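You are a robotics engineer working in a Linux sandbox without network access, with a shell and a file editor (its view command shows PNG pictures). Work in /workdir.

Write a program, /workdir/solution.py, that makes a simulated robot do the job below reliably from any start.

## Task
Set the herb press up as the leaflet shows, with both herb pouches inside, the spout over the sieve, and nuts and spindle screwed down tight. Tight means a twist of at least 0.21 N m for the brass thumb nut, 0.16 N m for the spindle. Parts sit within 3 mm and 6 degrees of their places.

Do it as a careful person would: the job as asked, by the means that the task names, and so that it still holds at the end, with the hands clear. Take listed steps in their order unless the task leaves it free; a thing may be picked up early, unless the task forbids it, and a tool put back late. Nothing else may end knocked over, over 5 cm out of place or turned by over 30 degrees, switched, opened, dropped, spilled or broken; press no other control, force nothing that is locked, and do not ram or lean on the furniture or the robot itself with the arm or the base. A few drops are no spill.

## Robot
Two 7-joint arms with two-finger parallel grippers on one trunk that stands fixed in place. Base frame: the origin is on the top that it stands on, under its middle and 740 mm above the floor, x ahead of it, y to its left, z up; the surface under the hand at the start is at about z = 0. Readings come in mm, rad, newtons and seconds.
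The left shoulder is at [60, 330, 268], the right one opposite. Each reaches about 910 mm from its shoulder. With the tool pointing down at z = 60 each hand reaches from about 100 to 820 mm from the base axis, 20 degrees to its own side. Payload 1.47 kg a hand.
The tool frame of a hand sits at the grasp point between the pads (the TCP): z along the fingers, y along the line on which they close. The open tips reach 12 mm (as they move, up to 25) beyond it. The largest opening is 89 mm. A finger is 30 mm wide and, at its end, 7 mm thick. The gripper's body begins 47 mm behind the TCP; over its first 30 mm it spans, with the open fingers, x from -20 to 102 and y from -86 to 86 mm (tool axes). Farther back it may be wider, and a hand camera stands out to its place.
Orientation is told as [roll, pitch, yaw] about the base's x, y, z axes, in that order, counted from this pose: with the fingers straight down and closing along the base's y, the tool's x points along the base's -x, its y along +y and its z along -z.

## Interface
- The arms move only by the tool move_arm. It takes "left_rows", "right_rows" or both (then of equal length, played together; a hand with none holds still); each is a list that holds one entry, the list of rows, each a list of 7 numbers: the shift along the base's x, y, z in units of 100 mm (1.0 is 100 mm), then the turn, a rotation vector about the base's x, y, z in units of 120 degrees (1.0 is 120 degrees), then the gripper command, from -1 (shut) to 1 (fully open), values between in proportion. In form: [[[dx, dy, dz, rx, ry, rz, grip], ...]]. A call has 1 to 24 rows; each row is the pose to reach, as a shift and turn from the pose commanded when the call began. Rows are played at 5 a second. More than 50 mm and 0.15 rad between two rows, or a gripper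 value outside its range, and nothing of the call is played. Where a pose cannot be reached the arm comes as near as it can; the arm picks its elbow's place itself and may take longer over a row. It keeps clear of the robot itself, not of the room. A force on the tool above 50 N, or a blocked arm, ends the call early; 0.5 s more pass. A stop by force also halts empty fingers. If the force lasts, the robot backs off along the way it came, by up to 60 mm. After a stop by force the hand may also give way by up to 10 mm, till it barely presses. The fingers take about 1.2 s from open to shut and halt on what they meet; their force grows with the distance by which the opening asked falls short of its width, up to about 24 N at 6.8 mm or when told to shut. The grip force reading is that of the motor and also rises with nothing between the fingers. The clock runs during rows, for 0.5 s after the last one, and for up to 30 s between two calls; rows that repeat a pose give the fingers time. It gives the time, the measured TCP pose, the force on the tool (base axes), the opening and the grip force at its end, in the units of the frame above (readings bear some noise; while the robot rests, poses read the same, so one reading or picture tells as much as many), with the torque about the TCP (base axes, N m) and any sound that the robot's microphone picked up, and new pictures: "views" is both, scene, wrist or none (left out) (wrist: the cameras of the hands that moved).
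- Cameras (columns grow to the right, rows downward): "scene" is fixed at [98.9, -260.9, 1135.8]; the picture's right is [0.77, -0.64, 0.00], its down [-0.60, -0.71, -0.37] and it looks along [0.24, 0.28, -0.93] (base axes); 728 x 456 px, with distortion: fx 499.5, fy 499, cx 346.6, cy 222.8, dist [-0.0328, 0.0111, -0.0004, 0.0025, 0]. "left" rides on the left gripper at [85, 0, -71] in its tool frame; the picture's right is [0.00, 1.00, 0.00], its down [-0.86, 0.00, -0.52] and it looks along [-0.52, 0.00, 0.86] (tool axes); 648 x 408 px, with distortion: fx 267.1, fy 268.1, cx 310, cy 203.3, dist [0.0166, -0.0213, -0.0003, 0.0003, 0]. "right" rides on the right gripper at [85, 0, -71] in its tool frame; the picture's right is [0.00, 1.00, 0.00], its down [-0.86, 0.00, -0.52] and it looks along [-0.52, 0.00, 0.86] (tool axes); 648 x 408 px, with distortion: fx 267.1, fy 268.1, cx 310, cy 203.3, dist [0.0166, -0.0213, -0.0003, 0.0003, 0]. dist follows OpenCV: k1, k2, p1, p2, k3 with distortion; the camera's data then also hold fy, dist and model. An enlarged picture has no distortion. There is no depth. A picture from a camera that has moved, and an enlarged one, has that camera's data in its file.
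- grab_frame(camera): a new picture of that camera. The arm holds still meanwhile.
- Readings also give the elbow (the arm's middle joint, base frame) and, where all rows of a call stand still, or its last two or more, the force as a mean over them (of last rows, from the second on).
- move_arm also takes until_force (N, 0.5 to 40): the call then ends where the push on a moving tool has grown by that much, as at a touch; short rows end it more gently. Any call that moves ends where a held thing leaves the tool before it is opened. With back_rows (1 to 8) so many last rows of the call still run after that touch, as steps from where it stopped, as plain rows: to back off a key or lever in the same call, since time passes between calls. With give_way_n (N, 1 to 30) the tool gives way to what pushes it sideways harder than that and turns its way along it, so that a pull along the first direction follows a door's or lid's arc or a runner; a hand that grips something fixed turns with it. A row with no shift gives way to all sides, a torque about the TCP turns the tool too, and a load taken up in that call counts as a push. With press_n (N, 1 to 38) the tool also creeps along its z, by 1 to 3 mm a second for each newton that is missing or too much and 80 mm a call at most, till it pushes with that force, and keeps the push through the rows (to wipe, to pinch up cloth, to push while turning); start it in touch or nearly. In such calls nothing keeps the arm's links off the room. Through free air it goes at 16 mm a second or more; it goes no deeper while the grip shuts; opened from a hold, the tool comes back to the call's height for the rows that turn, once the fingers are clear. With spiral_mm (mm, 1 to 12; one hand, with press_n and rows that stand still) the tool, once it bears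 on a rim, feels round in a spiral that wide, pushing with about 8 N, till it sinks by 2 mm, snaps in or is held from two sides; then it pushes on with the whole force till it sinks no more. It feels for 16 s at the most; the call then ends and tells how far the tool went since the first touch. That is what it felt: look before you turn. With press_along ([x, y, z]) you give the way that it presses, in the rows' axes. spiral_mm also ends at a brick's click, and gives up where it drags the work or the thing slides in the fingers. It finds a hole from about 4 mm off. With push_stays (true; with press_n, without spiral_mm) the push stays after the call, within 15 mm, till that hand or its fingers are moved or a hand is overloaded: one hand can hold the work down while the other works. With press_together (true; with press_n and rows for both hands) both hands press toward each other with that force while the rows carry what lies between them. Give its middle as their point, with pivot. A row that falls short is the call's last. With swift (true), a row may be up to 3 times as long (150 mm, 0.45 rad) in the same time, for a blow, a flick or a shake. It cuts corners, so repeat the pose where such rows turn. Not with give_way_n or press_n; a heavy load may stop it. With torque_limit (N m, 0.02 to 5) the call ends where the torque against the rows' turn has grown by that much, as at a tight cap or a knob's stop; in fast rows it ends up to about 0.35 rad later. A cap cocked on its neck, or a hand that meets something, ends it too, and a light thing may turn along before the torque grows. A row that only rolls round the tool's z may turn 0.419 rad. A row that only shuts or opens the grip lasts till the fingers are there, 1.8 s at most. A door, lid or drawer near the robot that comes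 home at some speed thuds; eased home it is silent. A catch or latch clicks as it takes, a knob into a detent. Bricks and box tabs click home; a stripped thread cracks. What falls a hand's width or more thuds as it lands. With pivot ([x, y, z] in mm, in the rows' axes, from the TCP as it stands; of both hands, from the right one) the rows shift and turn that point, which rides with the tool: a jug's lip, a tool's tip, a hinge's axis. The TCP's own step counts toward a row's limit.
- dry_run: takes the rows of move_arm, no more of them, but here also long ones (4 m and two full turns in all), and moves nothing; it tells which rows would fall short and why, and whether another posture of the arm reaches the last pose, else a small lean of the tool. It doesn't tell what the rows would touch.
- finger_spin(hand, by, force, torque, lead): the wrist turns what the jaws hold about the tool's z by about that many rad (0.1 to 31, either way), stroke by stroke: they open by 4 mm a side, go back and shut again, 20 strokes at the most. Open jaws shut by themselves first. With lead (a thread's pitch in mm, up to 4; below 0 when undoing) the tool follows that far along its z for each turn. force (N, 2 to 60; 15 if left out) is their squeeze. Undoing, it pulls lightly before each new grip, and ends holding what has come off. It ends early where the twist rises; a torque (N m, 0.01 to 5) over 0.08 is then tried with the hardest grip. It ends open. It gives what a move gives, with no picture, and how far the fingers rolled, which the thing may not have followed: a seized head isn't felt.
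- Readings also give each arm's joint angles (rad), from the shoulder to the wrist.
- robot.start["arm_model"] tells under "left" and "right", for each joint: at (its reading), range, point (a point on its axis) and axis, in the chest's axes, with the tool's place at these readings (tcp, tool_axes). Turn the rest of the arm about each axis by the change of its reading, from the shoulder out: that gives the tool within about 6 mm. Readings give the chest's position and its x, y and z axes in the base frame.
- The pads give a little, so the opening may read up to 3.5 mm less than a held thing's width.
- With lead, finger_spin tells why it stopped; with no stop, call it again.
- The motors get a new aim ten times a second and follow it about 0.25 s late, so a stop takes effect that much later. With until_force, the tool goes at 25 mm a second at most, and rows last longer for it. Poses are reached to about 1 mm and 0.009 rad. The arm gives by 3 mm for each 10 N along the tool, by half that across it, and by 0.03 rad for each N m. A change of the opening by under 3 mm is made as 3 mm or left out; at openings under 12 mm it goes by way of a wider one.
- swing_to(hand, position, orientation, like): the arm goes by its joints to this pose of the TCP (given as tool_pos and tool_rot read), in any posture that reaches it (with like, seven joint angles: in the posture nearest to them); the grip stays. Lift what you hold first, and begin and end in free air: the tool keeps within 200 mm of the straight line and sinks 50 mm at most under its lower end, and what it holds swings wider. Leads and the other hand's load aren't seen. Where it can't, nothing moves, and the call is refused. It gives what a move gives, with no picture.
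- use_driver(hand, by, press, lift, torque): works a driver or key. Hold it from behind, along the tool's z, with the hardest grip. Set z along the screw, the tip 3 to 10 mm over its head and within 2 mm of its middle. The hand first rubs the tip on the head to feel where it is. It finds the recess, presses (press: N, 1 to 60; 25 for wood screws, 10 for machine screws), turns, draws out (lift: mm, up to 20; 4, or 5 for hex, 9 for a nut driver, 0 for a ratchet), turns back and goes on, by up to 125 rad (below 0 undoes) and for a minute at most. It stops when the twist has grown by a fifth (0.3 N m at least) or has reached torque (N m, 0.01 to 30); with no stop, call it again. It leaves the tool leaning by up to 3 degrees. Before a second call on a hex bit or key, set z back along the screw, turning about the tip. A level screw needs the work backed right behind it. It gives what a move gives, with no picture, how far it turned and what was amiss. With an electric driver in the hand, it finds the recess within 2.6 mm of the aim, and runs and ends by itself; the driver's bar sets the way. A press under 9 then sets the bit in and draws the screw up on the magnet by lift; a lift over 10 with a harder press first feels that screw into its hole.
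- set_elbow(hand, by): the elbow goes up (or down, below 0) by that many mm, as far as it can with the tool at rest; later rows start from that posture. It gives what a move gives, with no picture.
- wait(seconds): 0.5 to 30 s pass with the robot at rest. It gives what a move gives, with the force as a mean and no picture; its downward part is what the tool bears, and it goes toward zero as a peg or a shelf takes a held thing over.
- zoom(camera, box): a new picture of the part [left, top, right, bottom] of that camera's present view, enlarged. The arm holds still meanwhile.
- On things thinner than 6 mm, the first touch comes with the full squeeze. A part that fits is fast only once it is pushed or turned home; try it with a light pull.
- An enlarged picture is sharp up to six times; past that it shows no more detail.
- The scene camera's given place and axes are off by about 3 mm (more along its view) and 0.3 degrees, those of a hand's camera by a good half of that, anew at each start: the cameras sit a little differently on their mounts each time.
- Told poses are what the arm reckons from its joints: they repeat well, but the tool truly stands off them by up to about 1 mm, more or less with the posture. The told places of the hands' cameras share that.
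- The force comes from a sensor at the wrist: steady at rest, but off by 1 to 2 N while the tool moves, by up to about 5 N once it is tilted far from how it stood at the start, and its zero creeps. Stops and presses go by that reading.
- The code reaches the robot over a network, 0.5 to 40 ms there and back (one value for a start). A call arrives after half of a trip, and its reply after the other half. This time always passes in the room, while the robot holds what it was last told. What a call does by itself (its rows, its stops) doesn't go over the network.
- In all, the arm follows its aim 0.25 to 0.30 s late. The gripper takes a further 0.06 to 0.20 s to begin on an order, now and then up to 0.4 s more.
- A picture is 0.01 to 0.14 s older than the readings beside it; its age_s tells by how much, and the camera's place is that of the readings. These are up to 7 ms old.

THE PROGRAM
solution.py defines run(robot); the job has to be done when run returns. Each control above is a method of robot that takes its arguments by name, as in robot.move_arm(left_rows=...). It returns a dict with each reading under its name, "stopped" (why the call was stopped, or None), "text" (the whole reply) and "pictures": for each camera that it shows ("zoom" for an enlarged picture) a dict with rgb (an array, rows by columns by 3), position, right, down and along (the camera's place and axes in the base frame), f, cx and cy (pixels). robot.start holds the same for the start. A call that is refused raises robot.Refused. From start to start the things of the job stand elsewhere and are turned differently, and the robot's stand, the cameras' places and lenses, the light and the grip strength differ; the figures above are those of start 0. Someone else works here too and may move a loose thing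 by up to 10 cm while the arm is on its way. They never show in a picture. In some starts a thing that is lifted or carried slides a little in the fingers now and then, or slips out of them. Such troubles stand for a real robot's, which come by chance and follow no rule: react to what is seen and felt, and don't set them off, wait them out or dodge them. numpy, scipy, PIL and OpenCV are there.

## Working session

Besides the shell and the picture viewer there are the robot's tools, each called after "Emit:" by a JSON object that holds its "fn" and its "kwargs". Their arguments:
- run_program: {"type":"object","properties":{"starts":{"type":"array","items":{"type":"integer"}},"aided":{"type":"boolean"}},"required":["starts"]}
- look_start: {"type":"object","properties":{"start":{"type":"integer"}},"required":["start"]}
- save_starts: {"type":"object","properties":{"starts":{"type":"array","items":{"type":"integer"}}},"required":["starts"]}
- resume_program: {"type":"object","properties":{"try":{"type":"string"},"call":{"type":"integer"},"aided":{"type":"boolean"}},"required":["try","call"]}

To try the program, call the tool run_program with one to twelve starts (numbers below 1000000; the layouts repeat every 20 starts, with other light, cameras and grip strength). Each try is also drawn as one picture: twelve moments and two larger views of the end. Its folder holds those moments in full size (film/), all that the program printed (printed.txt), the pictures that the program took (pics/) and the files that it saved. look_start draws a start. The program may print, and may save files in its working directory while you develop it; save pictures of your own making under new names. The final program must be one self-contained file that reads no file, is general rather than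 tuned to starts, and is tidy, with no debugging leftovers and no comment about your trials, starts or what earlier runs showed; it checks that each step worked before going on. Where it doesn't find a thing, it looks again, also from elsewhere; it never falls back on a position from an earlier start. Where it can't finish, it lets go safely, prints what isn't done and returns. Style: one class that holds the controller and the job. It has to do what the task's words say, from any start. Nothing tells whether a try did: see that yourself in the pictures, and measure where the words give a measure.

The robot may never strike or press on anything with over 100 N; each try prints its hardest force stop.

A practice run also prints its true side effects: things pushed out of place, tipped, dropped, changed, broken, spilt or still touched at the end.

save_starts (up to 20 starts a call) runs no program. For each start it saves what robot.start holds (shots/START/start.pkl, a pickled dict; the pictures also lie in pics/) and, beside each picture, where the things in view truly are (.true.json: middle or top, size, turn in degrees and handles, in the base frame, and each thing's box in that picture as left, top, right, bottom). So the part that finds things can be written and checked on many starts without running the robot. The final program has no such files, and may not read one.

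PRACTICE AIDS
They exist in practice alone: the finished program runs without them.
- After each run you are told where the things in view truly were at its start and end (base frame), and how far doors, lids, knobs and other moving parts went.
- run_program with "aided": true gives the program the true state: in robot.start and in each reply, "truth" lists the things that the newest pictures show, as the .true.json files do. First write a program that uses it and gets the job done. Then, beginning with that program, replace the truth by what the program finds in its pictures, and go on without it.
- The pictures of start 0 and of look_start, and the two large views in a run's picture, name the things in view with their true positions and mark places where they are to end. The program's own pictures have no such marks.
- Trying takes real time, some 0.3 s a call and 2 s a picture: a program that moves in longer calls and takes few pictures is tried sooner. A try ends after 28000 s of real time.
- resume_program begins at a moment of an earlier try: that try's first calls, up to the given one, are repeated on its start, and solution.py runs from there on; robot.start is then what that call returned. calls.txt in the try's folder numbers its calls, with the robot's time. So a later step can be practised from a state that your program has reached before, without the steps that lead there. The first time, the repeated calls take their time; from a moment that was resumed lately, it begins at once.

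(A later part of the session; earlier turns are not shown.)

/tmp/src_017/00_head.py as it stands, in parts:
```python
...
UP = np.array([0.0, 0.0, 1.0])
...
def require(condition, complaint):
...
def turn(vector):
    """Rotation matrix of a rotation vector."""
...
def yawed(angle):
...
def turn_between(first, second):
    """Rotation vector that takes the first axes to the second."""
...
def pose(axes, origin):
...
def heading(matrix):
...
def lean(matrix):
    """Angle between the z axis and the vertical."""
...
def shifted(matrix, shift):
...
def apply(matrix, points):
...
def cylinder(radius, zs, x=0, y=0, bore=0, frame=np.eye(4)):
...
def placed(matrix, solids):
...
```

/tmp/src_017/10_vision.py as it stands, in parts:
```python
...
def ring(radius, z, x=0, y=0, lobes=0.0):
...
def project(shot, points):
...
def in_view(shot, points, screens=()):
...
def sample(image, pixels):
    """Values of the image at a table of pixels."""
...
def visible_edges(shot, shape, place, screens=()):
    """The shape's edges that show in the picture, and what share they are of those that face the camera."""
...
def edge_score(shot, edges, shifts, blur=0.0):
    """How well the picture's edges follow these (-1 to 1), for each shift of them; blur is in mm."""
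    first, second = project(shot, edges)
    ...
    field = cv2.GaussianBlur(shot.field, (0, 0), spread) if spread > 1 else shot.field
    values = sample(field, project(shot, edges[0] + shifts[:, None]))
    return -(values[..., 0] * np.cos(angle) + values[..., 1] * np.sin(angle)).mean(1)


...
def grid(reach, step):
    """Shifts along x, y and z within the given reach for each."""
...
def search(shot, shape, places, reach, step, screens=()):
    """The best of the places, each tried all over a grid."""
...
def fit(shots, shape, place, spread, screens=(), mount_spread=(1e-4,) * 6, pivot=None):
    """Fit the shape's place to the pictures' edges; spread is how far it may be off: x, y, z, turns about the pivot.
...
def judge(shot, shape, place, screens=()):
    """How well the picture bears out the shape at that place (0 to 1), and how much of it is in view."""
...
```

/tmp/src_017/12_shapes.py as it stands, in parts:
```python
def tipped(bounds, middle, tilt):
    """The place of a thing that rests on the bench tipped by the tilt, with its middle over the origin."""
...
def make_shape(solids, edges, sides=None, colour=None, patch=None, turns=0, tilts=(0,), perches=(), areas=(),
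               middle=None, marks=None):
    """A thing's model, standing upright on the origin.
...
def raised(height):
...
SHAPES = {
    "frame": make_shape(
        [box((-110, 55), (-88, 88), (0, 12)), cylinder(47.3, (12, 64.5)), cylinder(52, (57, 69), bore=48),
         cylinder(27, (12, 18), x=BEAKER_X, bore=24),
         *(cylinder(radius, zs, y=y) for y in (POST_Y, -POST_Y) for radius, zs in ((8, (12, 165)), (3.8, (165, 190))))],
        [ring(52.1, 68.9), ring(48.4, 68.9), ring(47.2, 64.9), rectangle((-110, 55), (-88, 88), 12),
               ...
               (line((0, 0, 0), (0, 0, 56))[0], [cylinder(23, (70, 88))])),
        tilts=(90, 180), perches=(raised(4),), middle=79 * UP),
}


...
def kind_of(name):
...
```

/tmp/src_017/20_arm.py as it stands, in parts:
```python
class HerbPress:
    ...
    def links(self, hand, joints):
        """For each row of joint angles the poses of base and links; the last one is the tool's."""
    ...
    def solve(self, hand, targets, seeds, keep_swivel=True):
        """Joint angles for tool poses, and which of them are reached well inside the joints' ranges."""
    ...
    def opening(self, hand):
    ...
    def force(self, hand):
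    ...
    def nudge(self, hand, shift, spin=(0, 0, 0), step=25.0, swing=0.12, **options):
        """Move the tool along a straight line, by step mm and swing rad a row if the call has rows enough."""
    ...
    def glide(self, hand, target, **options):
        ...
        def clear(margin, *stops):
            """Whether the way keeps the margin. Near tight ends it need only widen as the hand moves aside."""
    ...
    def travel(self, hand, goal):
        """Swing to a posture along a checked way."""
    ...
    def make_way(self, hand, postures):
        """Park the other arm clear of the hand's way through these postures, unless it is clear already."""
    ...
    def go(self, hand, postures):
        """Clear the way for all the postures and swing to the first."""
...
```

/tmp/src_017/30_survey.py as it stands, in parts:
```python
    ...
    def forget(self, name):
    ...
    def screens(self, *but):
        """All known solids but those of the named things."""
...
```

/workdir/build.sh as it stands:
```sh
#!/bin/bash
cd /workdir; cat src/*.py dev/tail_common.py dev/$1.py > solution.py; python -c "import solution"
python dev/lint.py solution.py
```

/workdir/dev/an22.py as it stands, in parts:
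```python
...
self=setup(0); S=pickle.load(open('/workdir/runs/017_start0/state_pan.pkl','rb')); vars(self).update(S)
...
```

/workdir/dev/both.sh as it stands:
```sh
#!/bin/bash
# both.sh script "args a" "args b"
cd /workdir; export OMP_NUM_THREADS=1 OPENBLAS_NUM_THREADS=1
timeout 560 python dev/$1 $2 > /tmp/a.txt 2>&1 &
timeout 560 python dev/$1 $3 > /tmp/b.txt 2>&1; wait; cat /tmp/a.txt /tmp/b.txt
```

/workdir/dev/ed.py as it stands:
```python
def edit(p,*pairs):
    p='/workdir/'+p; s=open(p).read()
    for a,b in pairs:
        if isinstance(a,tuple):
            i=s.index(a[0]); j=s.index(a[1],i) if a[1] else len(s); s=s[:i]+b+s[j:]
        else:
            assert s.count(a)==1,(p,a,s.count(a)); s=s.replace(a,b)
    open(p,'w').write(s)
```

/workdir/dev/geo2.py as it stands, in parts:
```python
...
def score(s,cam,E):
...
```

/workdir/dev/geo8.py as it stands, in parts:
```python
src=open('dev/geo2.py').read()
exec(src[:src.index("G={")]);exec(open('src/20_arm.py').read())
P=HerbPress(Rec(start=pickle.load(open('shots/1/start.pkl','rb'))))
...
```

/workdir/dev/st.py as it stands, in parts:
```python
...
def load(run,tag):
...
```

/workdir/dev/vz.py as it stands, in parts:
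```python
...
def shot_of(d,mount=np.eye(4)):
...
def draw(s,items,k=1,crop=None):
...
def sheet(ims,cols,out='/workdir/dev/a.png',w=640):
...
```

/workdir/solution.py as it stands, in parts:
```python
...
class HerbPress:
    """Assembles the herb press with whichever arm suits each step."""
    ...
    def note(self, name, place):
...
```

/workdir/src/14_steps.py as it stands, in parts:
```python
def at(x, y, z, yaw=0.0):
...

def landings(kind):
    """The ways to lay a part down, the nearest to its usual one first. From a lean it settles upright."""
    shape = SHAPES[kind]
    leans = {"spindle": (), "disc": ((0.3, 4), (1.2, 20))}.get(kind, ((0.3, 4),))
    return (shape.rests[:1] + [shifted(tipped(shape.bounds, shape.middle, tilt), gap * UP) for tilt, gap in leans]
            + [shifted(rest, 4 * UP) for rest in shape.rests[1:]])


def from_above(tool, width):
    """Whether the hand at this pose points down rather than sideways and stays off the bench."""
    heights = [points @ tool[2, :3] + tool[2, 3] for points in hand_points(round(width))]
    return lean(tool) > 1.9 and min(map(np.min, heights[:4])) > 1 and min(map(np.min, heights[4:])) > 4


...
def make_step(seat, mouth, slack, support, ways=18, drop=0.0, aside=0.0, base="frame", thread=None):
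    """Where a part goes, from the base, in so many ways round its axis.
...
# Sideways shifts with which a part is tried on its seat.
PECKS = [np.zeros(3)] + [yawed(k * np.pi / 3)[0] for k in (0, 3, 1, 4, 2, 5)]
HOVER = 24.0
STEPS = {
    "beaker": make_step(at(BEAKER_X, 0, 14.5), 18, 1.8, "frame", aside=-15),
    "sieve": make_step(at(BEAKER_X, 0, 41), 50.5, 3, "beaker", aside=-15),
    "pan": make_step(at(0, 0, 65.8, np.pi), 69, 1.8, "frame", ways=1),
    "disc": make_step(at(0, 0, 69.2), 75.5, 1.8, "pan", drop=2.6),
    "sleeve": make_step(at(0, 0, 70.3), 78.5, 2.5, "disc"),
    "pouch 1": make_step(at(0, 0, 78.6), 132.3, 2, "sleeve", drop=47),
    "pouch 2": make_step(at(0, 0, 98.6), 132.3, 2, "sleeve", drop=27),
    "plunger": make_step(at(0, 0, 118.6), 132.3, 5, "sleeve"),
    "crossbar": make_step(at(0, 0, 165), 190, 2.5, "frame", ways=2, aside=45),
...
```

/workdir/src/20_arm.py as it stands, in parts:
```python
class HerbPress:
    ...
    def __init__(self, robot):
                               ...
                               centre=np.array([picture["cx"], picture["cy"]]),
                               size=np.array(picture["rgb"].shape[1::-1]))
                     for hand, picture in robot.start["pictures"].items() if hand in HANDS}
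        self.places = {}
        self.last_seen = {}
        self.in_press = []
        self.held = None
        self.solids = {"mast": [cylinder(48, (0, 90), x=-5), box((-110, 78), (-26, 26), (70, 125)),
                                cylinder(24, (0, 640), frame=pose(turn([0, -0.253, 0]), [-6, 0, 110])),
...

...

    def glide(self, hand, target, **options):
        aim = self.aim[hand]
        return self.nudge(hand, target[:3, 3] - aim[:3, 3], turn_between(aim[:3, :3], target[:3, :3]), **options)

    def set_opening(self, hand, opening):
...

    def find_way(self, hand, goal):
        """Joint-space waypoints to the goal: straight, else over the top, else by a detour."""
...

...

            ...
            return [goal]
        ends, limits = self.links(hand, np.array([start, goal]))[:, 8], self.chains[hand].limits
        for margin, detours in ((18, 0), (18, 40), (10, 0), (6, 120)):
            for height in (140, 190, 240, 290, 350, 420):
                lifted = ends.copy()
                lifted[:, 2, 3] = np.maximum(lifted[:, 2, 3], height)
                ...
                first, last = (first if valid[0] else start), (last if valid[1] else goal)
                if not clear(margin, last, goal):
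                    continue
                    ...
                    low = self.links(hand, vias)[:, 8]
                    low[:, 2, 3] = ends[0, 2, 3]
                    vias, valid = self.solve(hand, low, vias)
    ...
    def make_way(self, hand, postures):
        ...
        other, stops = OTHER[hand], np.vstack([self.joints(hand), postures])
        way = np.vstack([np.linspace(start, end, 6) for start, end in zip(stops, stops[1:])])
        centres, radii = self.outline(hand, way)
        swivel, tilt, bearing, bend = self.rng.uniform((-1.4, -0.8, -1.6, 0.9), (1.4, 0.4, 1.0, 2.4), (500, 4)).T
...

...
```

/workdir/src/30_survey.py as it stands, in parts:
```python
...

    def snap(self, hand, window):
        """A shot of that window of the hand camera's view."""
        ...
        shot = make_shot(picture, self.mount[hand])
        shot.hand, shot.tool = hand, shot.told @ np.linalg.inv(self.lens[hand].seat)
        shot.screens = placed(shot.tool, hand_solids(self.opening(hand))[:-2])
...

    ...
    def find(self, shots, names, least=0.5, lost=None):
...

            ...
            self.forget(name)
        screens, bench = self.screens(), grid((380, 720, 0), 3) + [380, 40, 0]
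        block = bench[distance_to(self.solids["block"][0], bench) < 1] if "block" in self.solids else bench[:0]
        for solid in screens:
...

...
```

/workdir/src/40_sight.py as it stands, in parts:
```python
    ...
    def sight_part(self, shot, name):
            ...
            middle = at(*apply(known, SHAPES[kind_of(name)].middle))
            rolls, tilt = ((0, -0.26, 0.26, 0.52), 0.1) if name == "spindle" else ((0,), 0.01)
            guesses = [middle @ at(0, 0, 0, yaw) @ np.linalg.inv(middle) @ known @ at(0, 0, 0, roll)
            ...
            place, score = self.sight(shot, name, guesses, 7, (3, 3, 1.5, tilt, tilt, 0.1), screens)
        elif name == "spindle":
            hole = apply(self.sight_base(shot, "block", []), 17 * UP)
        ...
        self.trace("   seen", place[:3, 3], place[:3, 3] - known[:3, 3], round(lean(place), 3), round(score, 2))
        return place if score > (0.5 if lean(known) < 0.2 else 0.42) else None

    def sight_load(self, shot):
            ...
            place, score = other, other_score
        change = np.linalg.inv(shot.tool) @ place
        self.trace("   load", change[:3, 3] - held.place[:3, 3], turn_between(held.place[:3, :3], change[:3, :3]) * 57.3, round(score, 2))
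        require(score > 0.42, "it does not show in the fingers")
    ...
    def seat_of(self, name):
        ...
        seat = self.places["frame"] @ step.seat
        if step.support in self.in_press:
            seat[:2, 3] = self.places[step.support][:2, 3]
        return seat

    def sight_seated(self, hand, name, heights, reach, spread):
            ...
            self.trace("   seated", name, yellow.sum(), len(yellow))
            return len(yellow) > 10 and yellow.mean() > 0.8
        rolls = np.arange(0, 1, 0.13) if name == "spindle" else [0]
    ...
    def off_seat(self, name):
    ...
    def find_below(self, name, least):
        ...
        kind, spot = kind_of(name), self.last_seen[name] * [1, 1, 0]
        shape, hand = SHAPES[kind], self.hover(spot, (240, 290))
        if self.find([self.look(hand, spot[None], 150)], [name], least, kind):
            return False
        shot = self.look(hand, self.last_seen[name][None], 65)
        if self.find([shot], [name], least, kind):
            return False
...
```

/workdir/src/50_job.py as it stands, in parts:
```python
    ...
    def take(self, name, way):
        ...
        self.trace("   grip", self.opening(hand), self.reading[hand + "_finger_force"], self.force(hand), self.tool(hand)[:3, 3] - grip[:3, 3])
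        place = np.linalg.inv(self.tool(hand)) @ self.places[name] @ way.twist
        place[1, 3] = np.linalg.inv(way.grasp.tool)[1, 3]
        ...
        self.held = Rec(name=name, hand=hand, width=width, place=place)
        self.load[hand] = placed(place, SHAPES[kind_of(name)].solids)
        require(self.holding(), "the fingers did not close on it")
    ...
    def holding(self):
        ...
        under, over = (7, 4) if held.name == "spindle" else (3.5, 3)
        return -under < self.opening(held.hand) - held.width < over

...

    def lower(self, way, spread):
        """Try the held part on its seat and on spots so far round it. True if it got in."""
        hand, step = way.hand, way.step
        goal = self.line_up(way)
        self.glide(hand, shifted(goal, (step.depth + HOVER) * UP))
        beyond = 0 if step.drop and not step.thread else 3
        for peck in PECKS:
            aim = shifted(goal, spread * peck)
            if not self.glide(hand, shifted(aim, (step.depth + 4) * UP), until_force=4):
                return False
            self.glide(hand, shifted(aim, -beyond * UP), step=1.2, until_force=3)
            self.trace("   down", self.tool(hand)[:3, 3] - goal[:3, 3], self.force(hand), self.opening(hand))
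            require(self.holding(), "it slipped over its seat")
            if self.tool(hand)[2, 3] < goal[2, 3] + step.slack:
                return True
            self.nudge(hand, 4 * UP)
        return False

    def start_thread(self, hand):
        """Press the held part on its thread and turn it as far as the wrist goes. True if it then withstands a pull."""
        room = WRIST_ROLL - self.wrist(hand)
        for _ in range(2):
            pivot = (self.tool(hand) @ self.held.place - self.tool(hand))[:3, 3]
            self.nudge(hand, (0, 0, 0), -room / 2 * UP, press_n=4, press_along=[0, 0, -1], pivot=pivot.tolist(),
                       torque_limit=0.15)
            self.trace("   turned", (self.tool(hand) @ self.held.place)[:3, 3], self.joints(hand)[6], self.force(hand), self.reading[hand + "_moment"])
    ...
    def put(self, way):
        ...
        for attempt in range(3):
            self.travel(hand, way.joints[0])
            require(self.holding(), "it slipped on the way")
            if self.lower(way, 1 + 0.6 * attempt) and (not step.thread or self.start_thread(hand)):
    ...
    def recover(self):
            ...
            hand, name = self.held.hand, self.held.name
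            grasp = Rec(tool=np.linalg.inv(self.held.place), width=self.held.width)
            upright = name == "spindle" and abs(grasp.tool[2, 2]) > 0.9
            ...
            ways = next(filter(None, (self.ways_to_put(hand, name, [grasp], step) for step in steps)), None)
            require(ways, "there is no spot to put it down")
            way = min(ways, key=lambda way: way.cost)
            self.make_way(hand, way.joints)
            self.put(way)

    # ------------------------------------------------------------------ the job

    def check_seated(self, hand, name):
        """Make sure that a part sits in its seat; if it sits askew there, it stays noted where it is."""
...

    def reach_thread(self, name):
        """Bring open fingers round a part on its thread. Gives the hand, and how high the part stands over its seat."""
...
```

```bash
cd /workdir; cp -r src /tmp/src_018; cat > /tmp/e1.py <<'EOF'
exec(open('/workdir/dev/ed.py').read())
edit('src/14_steps.py',
 ('make_step(at(0, 0, 65.8, np.pi), 69, 1.8,','make_step(at(0, 0, 65.2, np.pi), 69, 2.2,'),
 ('make_step(at(0, 0, 70.3), 78.5, 2.5,','make_step(at(0, 0, 69.5), 78.5, 3,'),
 ('78.6), 132.3, 2, "sleeve", drop=47','78.6), 131.5, 2, "sleeve", drop=47'),
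 ('98.6), 132.3,','98.6), 131.5,'),('118.6), 132.3,','118.6), 131.5,'),
 (('def landings(kind):','def from_above'),'''def landings(kind):
    """The ways to lay a part down, the nearest to its usual one first. From a lean it settles upright."""
    shape = SHAPES[kind]
    if kind == "spindle":
        return shape.rests[:1]
    leans = ((0.3, 4), (1.2, 20)) if kind == "disc" else ((0.3, 4),)
    return (shape.rests[:1] + [shifted(tipped(shape.bounds, shape.middle, tilt), gap * UP) for tilt, gap in leans]
            + [shifted(rest, 4 * UP) for rest in shape.rests[1:]])


'''))
edit('src/20_arm.py',
 ('''size=np.array(picture["rgb"].shape[1::-1]))
''','''size=np.array(picture["rgb"].shape[1::-1]), offset=np.zeros(3), rows=0.6 * np.eye(7)[3:6])
'''),
 ('''        self.in_press = []
''','''        self.in_press = []
        self.off_centre = set()
'''),
 ('''    def glide(self, hand, target, **options):
        aim = self.aim[hand]
''','''    def glide(self, hand, target, **options):
        """Move the tool straight to a pose that its camera has given."""
        aim = shifted(self.aim[hand], self.lens[hand].offset)
'''),
 ('''    def find_way(self, hand, goal):''','''    def lifted(self, hand, postures, height):
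        """The postures with the tool brought up to at least that height, where the arm can do so."""
        tools = self.links(hand, postures)[:, 8]
        tools[:, 2, 3] = np.maximum(tools[:, 2, 3], height)
        joints, valid = self.solve(hand, tools, postures)
        return np.where(valid[:, None], joints, postures)

    def find_way(self, hand, goal):'''),
 ('''        ends, limits = self.links(hand, np.array([start, goal]))[:, 8], self.chains[hand].limits
''','''        limits = self.chains[hand].limits
'''),
 (('                lifted = ends.copy()','                if not clear(margin, last, goal):'),'''                first, last = self.lifted(hand, np.array([start, goal]), height)
'''),
 ('low[:, 2, 3] = ends[0, 2, 3]','low[:, 2, 3] = self.tool(hand)[2, 3]'),
 ('''        way = np.vstack([np.linspace(start, end, 6) for start, end in zip(stops, stops[1:])])
''','''        way = np.vstack([np.linspace(start, end, 6) for route in (stops, self.lifted(hand, stops, 290))
                         for start, end in zip(route, route[1:])])
'''))
edit('src/30_survey.py',
 ('''        shot.hand, shot.tool = hand,''','''        self.learn_seat(hand, shot.told)
        shot.hand, shot.tool = hand,'''),
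 ('''    def snap(self, hand, window):''','''    def learn_seat(self, hand, camera):
        """A camera's told place is its seat on the tool plus a steady offset from the tool's reading: tell them apart."""
        lens, tool = self.lens[hand], self.tool(hand)
        lens.rows = np.vstack([lens.rows, np.hstack([tool[:3, :3], np.eye(3), (camera - tool)[:3, 3:]])])
        lens.seat[:3, 3], lens.offset = np.linalg.lstsq(lens.rows[:, :6], lens.rows[:, 6], rcond=None)[0].reshape(2, 3)

    def snap(self, hand, window):'''),
 ('''        screens, bench = self.screens(), grid((380, 720, 0), 3) + [380, 40, 0]
''','''        screens = self.screens() + [cylinder(68, (0, 90), *chain.points[0, :2]) for chain in self.chains.values()]
        bench = grid((380, 720, 0), 3) + [380, 40, 0]
'''))
edit('src/40_sight.py',
 ('return place if score > (0.5 if lean(known) < 0.2 else 0.42) else None','return place if score > 0.4 else None'),
 ('''        shape, hand = SHAPES[kind], self.hover(spot, (240, 290))
''','''        try:
            shape, hand = SHAPES[kind], self.hover(spot, (240, 290))
        except RuntimeError:
            return False
'''))
edit('src/50_job.py',
 (('        place = np.linalg.inv(self.tool(hand)) @ self.places[name] @ way.twist','        self.load[hand] = placed(place'),
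 '''        origin = self.places[name] @ way.twist
        off = np.linalg.inv(self.tool(hand)) @ origin @ way.grasp.tool      # the pads square and centre the part
        place = pose(turn(turn_between(np.eye(3), off[:3, :3]) * [0, 1, 0]), off[:3, 3] * [1, 0, 1]) @ np.linalg.inv(way.grasp.tool)
        self.forget(name)
        self.held = Rec(name=name, hand=hand, grasp=way.grasp, origin=origin, place=place)
'''),
 ('self.opening(held.hand) - held.width','self.opening(held.hand) - held.grasp.width'),
 ('''        if step.support in self.in_press:
            target[:2, 3] = self.places[step.support][:2, 3]
''',''),
 (('    def lower(self, way, spread):','    def start_thread'),'''    def lower(self, way, spread):
        """Try the held part on the middle of its support and on spots so far round it. True if it got in.

        Once it is in, it is slid to its proper place, so that small errors do not add up from part to part.
        """
        hand, step = way.hand, way.step
        goal, middle = self.line_up(way), np.zeros(3)
        if step.support in self.in_press:
            middle[:2] = (self.places[step.support] - self.places["frame"] @ step.seat)[:2, 3]
        self.glide(hand, shifted(goal, middle + (step.depth + HOVER) * UP))
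        beyond = 0 if step.drop and not step.thread else 3
        for aside in middle + spread * PECKS:
            if not self.glide(hand, shifted(goal, aside + (step.depth + 4) * UP), until_force=4):
                return False
            self.glide(hand, shifted(goal, aside - beyond * UP), step=1.2, until_force=3)
            self.trace("   down", aside, self.tool(hand)[:3, 3] + self.lens[hand].offset - goal[:3, 3], self.force(hand), self.opening(hand))
            require(self.holding(), "it slipped over its seat")
            if self.tool(hand)[2, 3] < goal[2, 3] + step.slack:
                if not step.thread and np.linalg.norm(aside) > 0.6:
                    self.nudge(hand, 0.2 * UP - aside, step=0.5, until_force=3)
                return True
            self.nudge(hand, 4 * UP)
        return False

'''),
 ('''            self.travel(hand, way.joints[0])
''','''            self.go(hand, way.joints)
'''),
 (('            grasp = Rec(tool=np.linalg.inv(self.held.place)','            require(ways, "there is no spot'),
 '''            grasp, origin = self.held.grasp, self.held.origin
            steps = [self.free_step(name, rest) for rest in landings(kind_of(name))]
            steps = [INTO_HOLE] if name == "spindle" and abs(grasp.tool[2, 2]) > 0.9 else steps
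            steps.append(make_step(origin, origin[2, 3] + 55, 6, None, ways=1, base=None))
            ways = next(filter(None, (self.ways_to_put(hand, name, [grasp], step) for step in steps)), None)
'''),
 ('''            way = min(ways, key=lambda way: way.cost)
            self.make_way(hand, way.joints)
            self.put(way)
''','''            self.put(min(ways, key=lambda way: way.cost))
'''),
 (('    def check_seated(self, hand, name):','    def reach_thread'),'''    def sits(self, hand, name):
        """Whether a part sits in its seat; if it sits askew there, it stays noted where it is.

        A part that is a little off centre is set in once more, and then left as it is.
        """
        if STEPS[name].thread:
            if self.sight_screwed(hand, name) is not None:
                return True
        else:
            tolerance = 4 if name in self.off_centre else 2.5
            for attempt in range(3):
                hand = self.hover_seat(name) if attempt else hand
                if self.sight_seated(hand, name, [0], 2.8, (1.5, 1.5, 0.4, 0.02, 0.02, 0.05)):
                    off = self.off_seat(name)
                    if np.hypot(*off[:2, 3]) < tolerance and lean(off) < 0.07 and (name != "pan" or abs(heading(off)) < 0.06):
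                        return True
                    self.off_centre.add(name)
        if not self.sight_seated(hand, name, np.arange(0, 15, 1.5), 7, (3, 3, 2, 0.08, 0.08, 0.1)):
            self.forget(name)
        return False

    def install(self, name):
        """Put a part in its place, by way of the block's hole or a better spot if need be."""
        self.recover()
        hand = None
        for _ in range(7):
            spot = self.last_seen.get(name, np.zeros(3))
            if spot[2] > 25 and np.linalg.norm((spot - self.seat_of(name)[:3, 3])[:2]) < 60:
                if self.sits(hand or self.hover_seat(name), name):
                    return self.in_press.append(name)
                print(f"{name}: it does not sit right")
            if name not in self.places:
                self.look_for(name)
            plans = self.plans_ahead(name)
            plan = plans[0] if plans and plans[0][0].gap > 8 else self.plan_relocation(name) or next(iter(plans), None)
            require(plan, "no arm can take it")
            take, put = plan
            hand = take.hand
            self.trace("take", name, hand, round(take.gap), round(put.gap), put.step.base, take.joints[0], put.joints[0])
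            self.go(hand, np.vstack([take.joints, put.joints]))
            self.take(name, take)
            self.put(put)
            if lean(put.seat) > 0.2:
                self.forget(name)       # it may roll or settle
        raise RuntimeError("no arm can bring it to its seat")

'''))
edit('src/14_steps.py',('PECKS = [np.zeros(3)] + [yawed(k * np.pi / 3)[0] for k in (0, 3, 1, 4, 2, 5)]','PECKS = np.array([np.zeros(3)] + [yawed(k * np.pi / 3)[0] for k in (0, 3, 1, 4, 2, 5)])'))
EOF
python /tmp/e1.py && ./build.sh t_job; python dev/an22.py | tail -3; cat dev/sp2.py | head -30
```

```text
180 {'robot': 194, 'alone': 194}
192 {'robot': 194, 'alone': 194}
4
exec(open("/workdir/dev/sp1.py").read().rsplit("if __name__",1)[0])
Q=pickle.load(open('/tmp/q.pkl','rb'))
def model2(z0,z1,r,lobes,crest,tip,first,pitch,side,lr,lc,tz):
    LOBES=[cylinder(lr,(72,86),lc*np.cos(k*np.pi/3),lc*np.sin(k*np.pi/3)) for k in range(6)]; SHANK=cylinder(side,(2,70))
    return make_shape([SHANK,cylinder(21.0,(71,87)),*LOBES],
      [ring(r,z1,lobes=lobes),ring(r,z0,lobes=lobes),ring(tip,tz),np.hstack([ring(crest,first+k*pitch) for k in range(16)])],sides=[SHANK,*LOBES],colour=BLACK,patch=ring(11,79),turns=1,
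      areas=SHAPES['spindle'].areas,tilts=(90,180),middle=79*UP)
data=[]
for d,P in zip(D,Q):
    if d['kind']=='lying' or (d['kind']=='hole' and d['run']>'011'):
        k=apply(P,79*UP); ray=k-d['pic']['position']; h=23 if d['kind']=='lying' else 83
        P=shifted(P,ray*(h-k[2])/ray[2]); ax=P[:3,2]*([1,1,0] if h==23 else [0,0,1]); R=turn(np.cross(P[:3,2],ax/np.linalg.norm(ax))); k=apply(P,79*UP)
        data.append([shot_of(d,d['mount']),pose(R,k-R@k)@P,screens_of(d),h])
p=dict(z0=70.7,z1=87.3,r=23.0,lobes=2.3,crest=5.9,tip=4.1,first=4.7,pitch=3.95,side=5.4,lr=5,lc=20.8,tz=0.7)
def total(p,refit=False):
    sh=model2(**p); t=0
    for x in data:
        s,P,scr,h=x
        if refit:
            sp=(1,1,0.15,0.004,0.004,0.03) if h==23 else (1,1,.15,.01,.01,.05); x[1]=P=fit([s],sh,P,sp,scr)
        e,_=visible_edges(s,sh,P,scr); n,off,ok=nearest_edges(s,apply(P,e),2.0); t+=(ok*np.exp(-off**2/1.5)).mean()
    return t/len(data)
for it in range(4):
    best=total(p,True)
    for k,st in dict(z0=.2,z1=.2,r=.1,lobes=.1,crest=.1,tip=.15,first=.15,pitch=.008,lr=.3,lc=.15,tz=.3).items():
        for sg in (1,-1):
            while True:
                q=dict(p); q[k]+=sg*st
                if k=='pitch': q['first']-=sg*st*10
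                if k=='lr': q['lc']-=sg*st
```

```bash
cd /workdir; cat > dev/an23.py <<'EOF'
exec(open('/workdir/dev/vz.py').read())
import re
for run in sorted(glob.glob('/workdir/runs/01[278]_*')):
    L=open(run+'/log.txt').read().split('\n'); K=pickle.load(open(run+'/kept.pkl','rb')); out=[]
    for j,l in enumerate(L):
        if 'seated pouch' in l:
            i=int(re.search(r'shot (\d+)',[x for x in L[:j] if '[shot' in x][-1]).group(1)); d=K[i]; s=shot_of(d,d['mount'])
            F=dict(d['items'])['frame']; mv=F@np.linalg.inv(d['places']['frame']); SL=mv@d['places']['sleeve']
            scr=placed(SL,SHAPES['sleeve'].solids)+placed(F,SHAPES['frame'].solids); r=[]
            for z in (78.6,98.6):
                top=apply(at(*SL[:2,3],z),SHAPES['pouch'].patch[0]); v=sample(s.colour,project(s,top)[None])[0,in_view(s,top,scr),2]; r.append((len(v),round(float((v>0.14).mean()),2)))
            out.append((l.split('seated ')[1][:7],r))
    print(run[-11:],out)
EOF
python dev/an23.py
```

```text
012_start12 [('pouch 1', [(30, 1.0), (46, 0.72)]), ('pouch 2', [(31, 1.0), (46, 1.0)])]
012_start14 [('pouch 1', [(28, 1.0), (46, 0.7)]), ('pouch 2', [(28, 1.0), (46, 1.0)])]
/012_start4 [('pouch 1', [(29, 1.0), (46, 0.63)]), ('pouch 2', [(27, 1.0), (46, 1.0)])]
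/012_start6 [('pouch 1', [(30, 1.0), (46, 0.7)]), ('pouch 2', [(28, 1.0), (46, 1.0)])]
/017_start0 [('pouch 1', [(28, 1.0), (46, 0.76)]), ('pouch 2', [(28, 1.0), (46, 1.0)])]
017_start10 [('pouch 1', [(27, 1.0), (46, 0.65)]), ('pouch 2', [(26, 1.0), (46, 1.0)])]
017_start16 [('pouch 1', [(28, 1.0), (46, 0.65)]), ('pouch 2', [(29, 0.97), (46, 1.0)])]
017_start17 [('pouch 1', [(28, 1.0), (46, 0.72)]), ('pouch 2', [(28, 1.0), (46, 1.0)])]
017_start19 [('pouch 1', [(28, 0.89), (46, 0.63)]), ('pouch 2', [(28, 1.0), (46, 1.0)])]
/017_start3 [('pouch 1', [(29, 1.0), (46, 0.76)]), ('pouch 2', [(28, 1.0), (46, 1.0)])]
018_start16 [('pouch 1', [(28, 1.0), (46, 0.63)]), ('pouch 2', [(28, 1.0), (46, 1.0)])]
```

```bash
cd /workdir; cat > /tmp/e2.py <<'EOF'
exec(open('/workdir/dev/ed.py').read())
edit('src/40_sight.py',('yellow.mean() > 0.8','yellow.mean() > 0.85'))
edit('src/12_shapes.py',
 ('tilts=(90, 180), perches=(raised(4),), middle=79 * UP),\n}\n','''tilts=(90, 76, 180), perches=(raised(4),), middle=79 * UP),
}

# From close by and from the side, the crests of the spindle's thread show.
THREADED = make_shape(
    SHAPES["spindle"].solids,
    [ring(23, 86.55, lobes=2.4), ring(23, 71.15, lobes=2.4), ring(4.1, 0.15), *(ring(5.9, 4 + 3.97 * k) for k in range(16))],
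    sides=SHAPES["spindle"].sides, areas=SHAPES["spindle"].areas, middle=79 * UP)


def follow_thread(shot, place, screens=()):
    """Refine the spindle's place by its crests, swinging it about its knob. Gives the place and its score."""
    for reach in (0.25, 0.05):
        edges = visible_edges(shot, THREADED, place, screens)[0]
        if edges.shape[1] < 12:
            break
        swings = grid((reach, reach, 0), 0.016)
        tries = [place @ pose(axes, (79 + slide) * UP - 79 * axes[:, 2])
                 for axes in turn(swings[np.linalg.norm(swings, axis=1) <= reach]) for slide in (-1.5, -0.75, 0, 0.75, 1.5)]
        shifts = np.array([apply(other, edges[0]) for other in tries]) - apply(place, edges[0])
        place = tries[edge_score(shot, apply(place, edges), shifts).argmax()]
        place = fit([shot], THREADED, place, (2, 2, 2, 0.05, 0.05, 0.05), screens)
    return place, judge(shot, THREADED, place, screens)[0]
'''))
edit('src/10_vision.py',
 ('''for each shift of them; blur is in mm."""''','''for each shift of all or each of them; blur is in mm."""'''),
 ('project(shot, edges[0] + shifts[:, None]))\n    return -(','project(shot, edges[0] + shifts.reshape(len(shifts), -1, 3)))\n    return -('))
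EOF
python /tmp/e2.py && ./build.sh t_job; cat > dev/sp3.py <<'EOF'
exec(open('/workdir/dev/vz.py').read())
D=pickle.load(open('/workdir/dev/spin.pkl','rb'))
D=[d for d in D if not (d['run']=='011_start6' and d['i']>75)]
def screens_of(d):
    allp=dict(d['places']); allp.update(dict(d['items']))
    return [x for m,Q in allp.items() if m!='spindle' for x in placed(Q,SHAPES[kind_of(m)].solids)]
ims=[]
for d in D:
    if d['kind'] not in sys.argv: continue
    s=shot_of(d,d['mount']); scr=screens_of(d) if d['kind']!='hand' else []; P=d['P']; t0=time.time()
    Q,sc=follow_thread(s,P,scr); I=np.linalg.inv(d['tool'])
    if d['kind']=='hand': print(d['run'],d['i'],'tip',(I@P)[:3,3],(I@Q)[:3,3],'knob',apply(I@Q,79*UP),'axis',(I@P)[:3,2],(I@Q)[:3,2],round(judge(s,SHAPES['spindle'],P,scr)[0],2),round(sc,2),d['w'],round(time.time()-t0,1))
    else: print(d['run'],d['i'],'lean %.1f %.1f'%(np.degrees(lean(P)),np.degrees(lean(Q))),'knob',apply(P,79*UP),apply(Q,79*UP),'yaw %.1f %.1f'%tuple(np.degrees(np.arctan2(X[1,2],X[0,2])) for X in (P,Q)),round(judge(s,SHAPES['spindle'],P,scr)[0],2),round(sc,2))
    ims.append(draw(s,[(THREADED,Q,scr)],2,True))
sheet(ims[:20],4,w=480)
EOF
python dev/sp3.py hand lying
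```

```text
UNUSED follow_thread
010_start12 28 tip [-1.87 -0.47 95.01] [ 0.87 -0.2  95.33] knob [-0.58 -0.45 16.34] axis [ 0.  0. -1.] [-0.02 -0.   -1.  ] 0.45 0.57 45.2 0.2
011_start4 71 lean 87.7 89.6 knob [ 179.62 -235.64   22.32] [ 178.46 -235.61   22.55] yaw 6.8 3.6 0.64 0.67
011_start4 72 lean 89.2 88.1 knob [ 176.37 -235.75   22.17] [ 178.03 -235.66   22.4 ] yaw 3.0 5.0 0.8 0.82
011_start6 70 lean 87.3 90.5 knob [513.46  25.56  22.28] [512.83  25.33  22.73] yaw 71.6 72.2 0.7 0.67
011_start6 71 lean 87.9 91.0 knob [509.68  25.72  21.97] [508.98  25.48  22.28] yaw 75.3 76.1 0.69 0.67
011_start6 72 lean 87.9 90.6 knob [509.33  25.76  21.9 ] [509.28  25.52  22.01] yaw 76.1 76.0 0.69 0.7
011_start6 73 lean 87.9 90.8 knob [509.55  25.71  21.85] [508.75  25.55  22.48] yaw 75.4 76.2 0.67 0.67
011_start6 74 lean 88.1 90.8 knob [509.3   25.37  22.03] [509.13  25.53  22.08] yaw 75.1 76.0 0.7 0.72
011_start6 75 lean 87.7 90.6 knob [509.4   25.58  21.76] [508.81  25.39  22.78] yaw 75.5 76.1 0.69 0.67
012_start12 67 tip [-2.14  0.95 94.13] [-0.84  0.91 93.07] knob [-0.46 -0.09 14.07] axis [ 0.01 -0.01 -1.  ] [ 0.   -0.01 -1.  ] 0.74 0.68 45.2 0.1
012_start4 70 lean 86.4 89.9 knob [ 178.96 -235.33   22.3 ] [ 178.34 -235.54   22.67] yaw 3.9 4.1 0.66 0.67
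012_start4 71 lean 88.2 84.9 knob [ 176.76 -235.37   22.28] [ 177.95 -235.25   22.29] yaw 6.5 7.1 0.76 0.81
012_start4 72 tip [-68.05  -0.85  54.22] [-65.43  -2.91  56.34] knob [-0.15 -0.54 11.91] axis [ 0.85  0.   -0.53] [ 0.83  0.03 -0.56] 0.73 0.76 52.4 0.1
012_start4 75 tip [-1.29  0.96 94.31] [-1.07  1.   93.3 ] knob [-0.18 -0.96 14.33] axis [-0.   -0.02 -1.  ] [ 0.01 -0.02 -1.  ] 0.68 0.64 45.1 0.1
012_start6 89 lean 87.4 91.0 knob [512.93  25.52  22.41] [512.53  24.73  20.77] yaw 72.3 72.4 0.6 0.62
012_start6 90 lean 87.8 91.2 knob [513.03  25.49  21.93] [512.87  25.15  21.75] yaw 72.0 72.3 0.7 0.7
012_start6 91 tip [57.91  0.57 66.44] [60.36  0.01 65.  ] knob [ 1.62 -0.71 12.18] axis [-0.72 -0.02 -0.69] [-0.74 -0.01 -0.67] 0.58 0.66 51.9 0.1
012_start6 94 tip [-0.06 -0.01 95.02] [ 0.15 -0.04 94.13] knob [ 0.29 -0.27 15.13] axis [-0.01 -0.   -1.  ] [ 0. -0. -1.] 0.7 0.66 44.7 0.1
017_start10 75 lean 89.8 90.6 knob [ 263.29 -354.     22.09] [ 263.8  -354.46   22.96] yaw 132.0 132.9 0.68 0.75
017_start10 76 lean 88.9 90.1 knob [ 263.49 -353.87   21.93] [ 264.33 -354.52   22.4 ] yaw 132.8 132.9 0.66 0.69
017_start10 77 tip [ 76.42   0.01 -12.86] [ 75.49  -0.42 -15.15] knob [ 1.54  0.2  12.65] axis [-0.95  0.01  0.32] [-0.94  0.01  0.35] 0.55 0.62 52.0 0.1
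017_start10 90 lean 87.2 89.5 knob [ 289.24 -224.65   22.94] [ 289.77 -224.36   24.1 ] yaw 134.4 135.1 0.46 0.54
017_start10 91 lean 87.3 89.7 knob [ 289.79 -224.37   22.02] [ 290.02 -224.31   23.17] yaw 134.9 134.9 0.58 0.67
017_start10 92 tip [53.67 -0.44 70.83] [59.69 -0.37 66.57] knob [-0.71 -0.07 15.65] axis [-0.72  0.01 -0.7 ] [-0.76  0.   -0.64] 0.59 0.67 52.0 0.1
017_start10 93 tip [53.83 -0.48 70.53] [59.93 -0.4  65.95] knob [-0.44  0.05 14.99] axis [-0.72  0.01 -0.69] [-0.76  0.01 -0.65] 0.61 0.67 52.0 0.1
017_start10 94 tip [54.01 -0.42 70.19] [60.07 -0.3  65.43] knob [-0.2   0.21 14.36] axis [-0.73  0.01 -0.69] [-0.76  0.01 -0.65] 0.6 0.67 52.0 0.1
017_start17 69 lean 88.3 89.7 knob [ 440.2  -474.19   22.19] [ 441.12 -475.21   23.58] yaw -52.7 -54.4 0.63 0.68
017_start17 70 lean 87.5 89.9 knob [ 440.04 -473.81   21.68] [ 440.78 -474.7    22.65] yaw -58.2 -54.5 0.66 0.72
017_start17 71 tip [-78.92   2.41  14.33] [-78.31  10.1    9.83] knob [ 0.65 10.46 12.08] axis [ 0.99  0.1  -0.02] [1.   0.   0.03] 0.44 0.39 52.0 0.1
017_start19 71 lean 89.7 91.1 knob [ 396.01 -435.65   22.93] [ 395.61 -435.39   22.84] yaw -178.1 -178.2 0.69 0.78
017_start19 72 lean 88.5 90.8 knob [ 395.89 -435.31   22.58] [ 395.22 -435.57   22.24] yaw -178.5 -178.1 0.72 0.79
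017_start19 73 tip [78.38  0.36 14.79] [78.09  0.2  12.15] knob [-0.9  -0.11 13.62] axis [-1.   -0.   -0.02] [-1.   -0.    0.02] 0.65 0.73 51.4 0.1
017_start19 86 lean 90.0 89.8 knob [270.51 105.23  21.84] [270.48 104.2   23.13] yaw -89.8 -90.2 0.79 0.77
017_start19 87 lean 89.6 89.7 knob [270.44 106.16  21.9 ] [270.4  104.25  22.84] yaw -90.0 -90.2 0.79 0.84
017_start19 88 tip [-75.13  -0.73  43.73] [-74.53  -0.42  43.38] knob [-1.38 -0.09 13.55] axis [ 0.93  0.01 -0.38] [ 0.93  0.   -0.38] 0.6 0.54 51.4 0.1
017_start19 91 tip [ 0.67  0.88 94.03] [-1.13  1.21 93.8 ] knob [-0.52  0.03 14.81] axis [-0.02 -0.01 -1.  ] [ 0.01 -0.01 -1.  ] 0.68 0.66 44.8 0.1
017_start3 74 lean 89.4 89.6 knob [ 451.11 -153.11   21.65] [ 450.48 -153.93   23.09] yaw -128.9 -128.7 0.79 0.71
017_start3 75 lean 88.8 89.4 knob [ 451.84 -152.5    21.5 ] [ 450.53 -153.78   22.53] yaw -128.8 -129.0 0.78 0.84
017_start3 76 tip [-74.34  -0.13  42.44] [-74.88  -2.71  38.74] knob [-0.24  0.25 13.03] axis [ 0.93  0.   -0.37] [ 0.94  0.04 -0.33] 0.7 0.67 51.5 0.1
017_start3 79 tip [-2.72 -0.68 95.05] [-4.07  0.61 94.72] knob [-1.71 -0.25 15.76] axis [ 0.    0.01 -1.  ] [ 0.03 -0.01 -1.  ] 0.68 0.62 44.8 0.1
```

```bash
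cd /workdir; cat > /tmp/e3.py <<'EOF'
exec(open('/workdir/dev/ed.py').read())
edit('src/40_sight.py',
 (('            rolls, tilt = ((0, -0.26','        elif name == "spindle":'),'''            rolls, tilt, reach = ((0, -0.26, 0.26, 0.52), 0.1, 14) if name == "spindle" else ((0,), 0.01, 7)
            guesses = [middle @ at(0, 0, 0, yaw) @ np.linalg.inv(middle) @ known @ at(0, 0, 0, roll)
                       for yaw in np.arange(-0.12, 0.13, 0.04) for roll in rolls]
            place, score = self.sight(shot, name, guesses, reach, (3, 3, 1.5, tilt, tilt, 0.1), screens)
            if name == "spindle":
                place, score = follow_thread(shot, place, screens)
                self.keep("sight", shot, [(name, place)])
'''),
 ('''        change = np.linalg.inv(shot.tool) @ place
''','''        if held.name == "spindle" and abs(held.place[2, 2]) < 0.95:
            place, score = follow_thread(shot, place)
            axis, across = place[:3, 2], shot.tool[:3, 1]
            square = turn(np.cross(across, axis) * (across @ axis))     # the pads keep it square to them
            place = pose(square @ place[:3, :3], place[:3, 3] + 79 * (axis - square @ axis))
            self.keep("sight", shot, [(held.name, place)])
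        change = np.linalg.inv(shot.tool) @ place
'''))
EOF
python /tmp/e3.py && ./build.sh t_job; cat > dev/sp4.py <<'EOF'
import sys; sys.path.insert(0,'/workdir')
exec(open('/workdir/dev/vz.py').read())
import solution as S
D=pickle.load(open('/workdir/dev/spin.pkl','rb'))
D=[d for d in D if not (d['run']=='011_start6' and d['i']>71)]
self=S.HerbPress.__new__(S.HerbPress); self.trace=self.keep=lambda *a:None; self.load={}; rng=np.random.default_rng(0)
for d in D:
    if d['kind'] not in sys.argv: continue
    s=shot_of(d,d['mount']); s.tool=d['tool']; self.places={}; self.solids={}; self.last_seen={}; out=[]
    for m,Q in d['places'].items(): self.note(m,Q)
    if d['kind']=='hand':
        if abs((np.linalg.inv(d['tool'])@d['P'])[2,2])>0.95: continue
        L=np.linalg.inv(d['tool'])@follow_thread(s,d['P'])[0]; a=np.arctan2(L[0,2],L[2,2]); ref=None
        for k in range(7):
            B=pose(turn([0,a+(k>0)*rng.uniform(-.25,.25),0]),(rng.uniform(-3,3)*(k>0),0,13-(k>0)*rng.uniform(-2,6)))@at(0,0,-79,rng.uniform(0,1))
            self.held=Rec(name='spindle',hand='left',place=B)
            try: self.sight_load(s)
            except RuntimeError: out.append('X'); continue
            tip=self.held.place[:3,3]; ref=tip if ref is None else ref; out.append(round(float(np.linalg.norm(tip-ref)),1))
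        print(d['run'],d['i'],ref,self.held.place[:3,2],out,flush=True)
    else:
        ref=follow_thread(s,d['P'],self.screens('spindle'))[0]; k0=apply(ref,79*UP)
        for k in range(6):
            B=at(*(k0+rng.uniform(-11,11,3)*[1,1,0]),rng.uniform(-.2,.2))@at(*-k0)@ref@pose(turn(rng.uniform(-.1,.1,3)*[1,1,5]),(0,0,0)); B[:3,3]+=(k0-apply(B,79*UP))*[0,0,1]
            self.note('spindle',B); P=self.sight_part(s,'spindle')
            out.append('X' if P is None else (round(float(np.linalg.norm(apply(P,79*UP)-k0)),1),round(float(np.degrees(np.arccos(min(1,P[:3,2]@ref[:3,2])))))))
        print(d['run'],d['i'],out,flush=True)
EOF
dev/both.sh dev/sp4.py hand lying
```

```text
python3.13: can't open file '/workdir/dev/dev/sp4.py': [Errno 2] No such file or directory
python3.13: can't open file '/workdir/dev/dev/sp4.py': [Errno 2] No such file or directory
```

```bash
cd /workdir; cat dev/both.sh; time dev/both.sh sp4.py hand lying
```

```text
#!/bin/bash
# both.sh script "args a" "args b"
cd /workdir; export OMP_NUM_THREADS=1 OPENBLAS_NUM_THREADS=1
timeout 560 python dev/$1 $2 > /tmp/a.txt 2>&1 &
timeout 560 python dev/$1 $3 > /tmp/b.txt 2>&1; wait; cat /tmp/a.txt /tmp/b.txt
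012_start4 72 [-65.48  -0.6   56.18] [ 0.83  0.   -0.56] [0.0, 4.4, 4.5, 6.5, 0.1, 0.2, 3.3]
012_start6 91 [60.71 -0.13 65.62] [-0.78 -0.   -0.63] [0.0, 0.7, 0.5, 0.5, 0.9, 1.1, 3.8]
017_start10 77 [ 75.58   0.19 -15.25] [-0.94  0.    0.34] [0.0, 3.1, 0.0, 0.2, 2.9, 4.4, 0.9]
017_start10 92 [59.89  0.48 66.29] [-0.74  0.   -0.67] [0.0, 5.3, 0.0, 0.6, 0.1, 0.2, 1.0]
017_start10 93 [59.92  0.35 65.99] [-0.74  0.   -0.67] [0.0, 2.2, 0.2, 0.1, 4.7, 0.1, 0.9]
017_start10 94 [60.09  0.22 65.35] [-0.76 -0.   -0.65] [0.0, 0.1, 0.2, 0.2, 3.6, 0.1, 7.2]
017_start17 71 [-78.44   0.31  12.48] [1.   0.   0.01] [0.0, 3.8, 6.4, 1.7, 2.6, 1.2, 5.9]
017_start19 73 [78.21 -0.05 11.82] [-1.   -0.    0.01] [0.0, 3.0, 0.2, 0.1, 0.0, 2.7, 4.3]
017_start19 88 [-73.24   0.35  46.38] [ 0.93  0.   -0.38] [0.0, 0.4, 3.8, 1.2, 4.1, 4.5, 4.5]
017_start3 76 [-72.72   0.15  45.58] [ 0.84 -0.   -0.55] [0.0, 5.8, 5.9, 10.9, 12.4, 0.7, 10.6]
011_start4 71 [(2.2, 2), (1.0, 1), (0.8, 1), (0.4, 0), (1.3, 2), (1.1, 1)]
011_start4 72 [(0.6, 3), (0.1, 0), (0.3, 3), (0.7, 11), (0.6, 3), (0.0, 0)]
011_start6 70 [(1.7, 1), (1.2, 1), (4.0, 3), (4.6, 4), (2.1, 1), (4.6, 4)]
011_start6 71 [(0.4, 0), (0.9, 1), (4.0, 3), (0.7, 1), (0.7, 1), (1.3, 1)]
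012_start4 70 [(1.8, 0), (0.0, 0), (0.0, 0), (0.0, 0), (0.0, 0), (0.0, 0)]
012_start4 71 [(1.1, 10), (1.0, 10), (0.6, 5), (0.6, 8), (0.4, 9), (1.2, 9)]
012_start6 89 [(0.8, 1), (0.8, 1), (4.9, 2), (1.0, 1), (1.0, 1), (1.1, 1)]
012_start6 90 [(2.1, 2), (0.5, 0), (0.2, 0), (0.2, 0), (1.9, 2), (0.4, 0)]
017_start10 75 [(0.0, 0), (0.1, 0), (0.0, 0), (0.0, 0), (0.0, 0), (0.0, 0)]
017_start10 76 [(0.1, 0), (0.1, 0), (0.0, 0), (0.3, 0), (0.3, 0), (0.1, 0)]
017_start10 90 [(0.2, 0), (0.4, 0), (0.4, 0), (0.0, 0), (0.4, 0), (0.3, 0)]
017_start10 91 [(0.1, 0), (0.3, 0), (0.0, 0), (0.2, 0), (0.3, 0), (4.1, 3)]
017_start17 69 [(0.3, 0), (0.1, 0), (0.2, 0), (0.2, 0), (0.0, 0), (0.1, 0)]
017_start17 70 [(0.0, 0), (0.0, 0), (0.3, 0), (0.0, 0), (0.1, 0), (1.3, 3)]
017_start19 71 [(0.0, 0), (5.0, 6), (0.0, 0), (0.1, 0), (0.0, 0), (0.0, 0)]
017_start19 72 [(0.0, 0), (0.0, 0), (0.0, 0), (0.0, 0), (0.0, 0), (0.0, 0)]
017_start19 86 [(0.0, 0), (0.5, 0), (0.0, 0), (0.1, 0), (0.2, 0), (0.0, 0)]
017_start19 87 [(3.3, 27), (0.8, 18), (0.0, 0), (1.2, 5), (1.2, 4), (0.0, 0)]
017_start3 74 [(0.1, 0), (0.0, 0), (0.6, 1), (0.0, 0), (0.1, 0), (0.0, 0)]
017_start3 75 [(0.1, 0), (0.1, 0), (0.1, 0), (0.1, 0), (0.1, 0), (0.1, 0)]
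real	1m0.737s
user	1m35.918s
sys	0m2.683s
```

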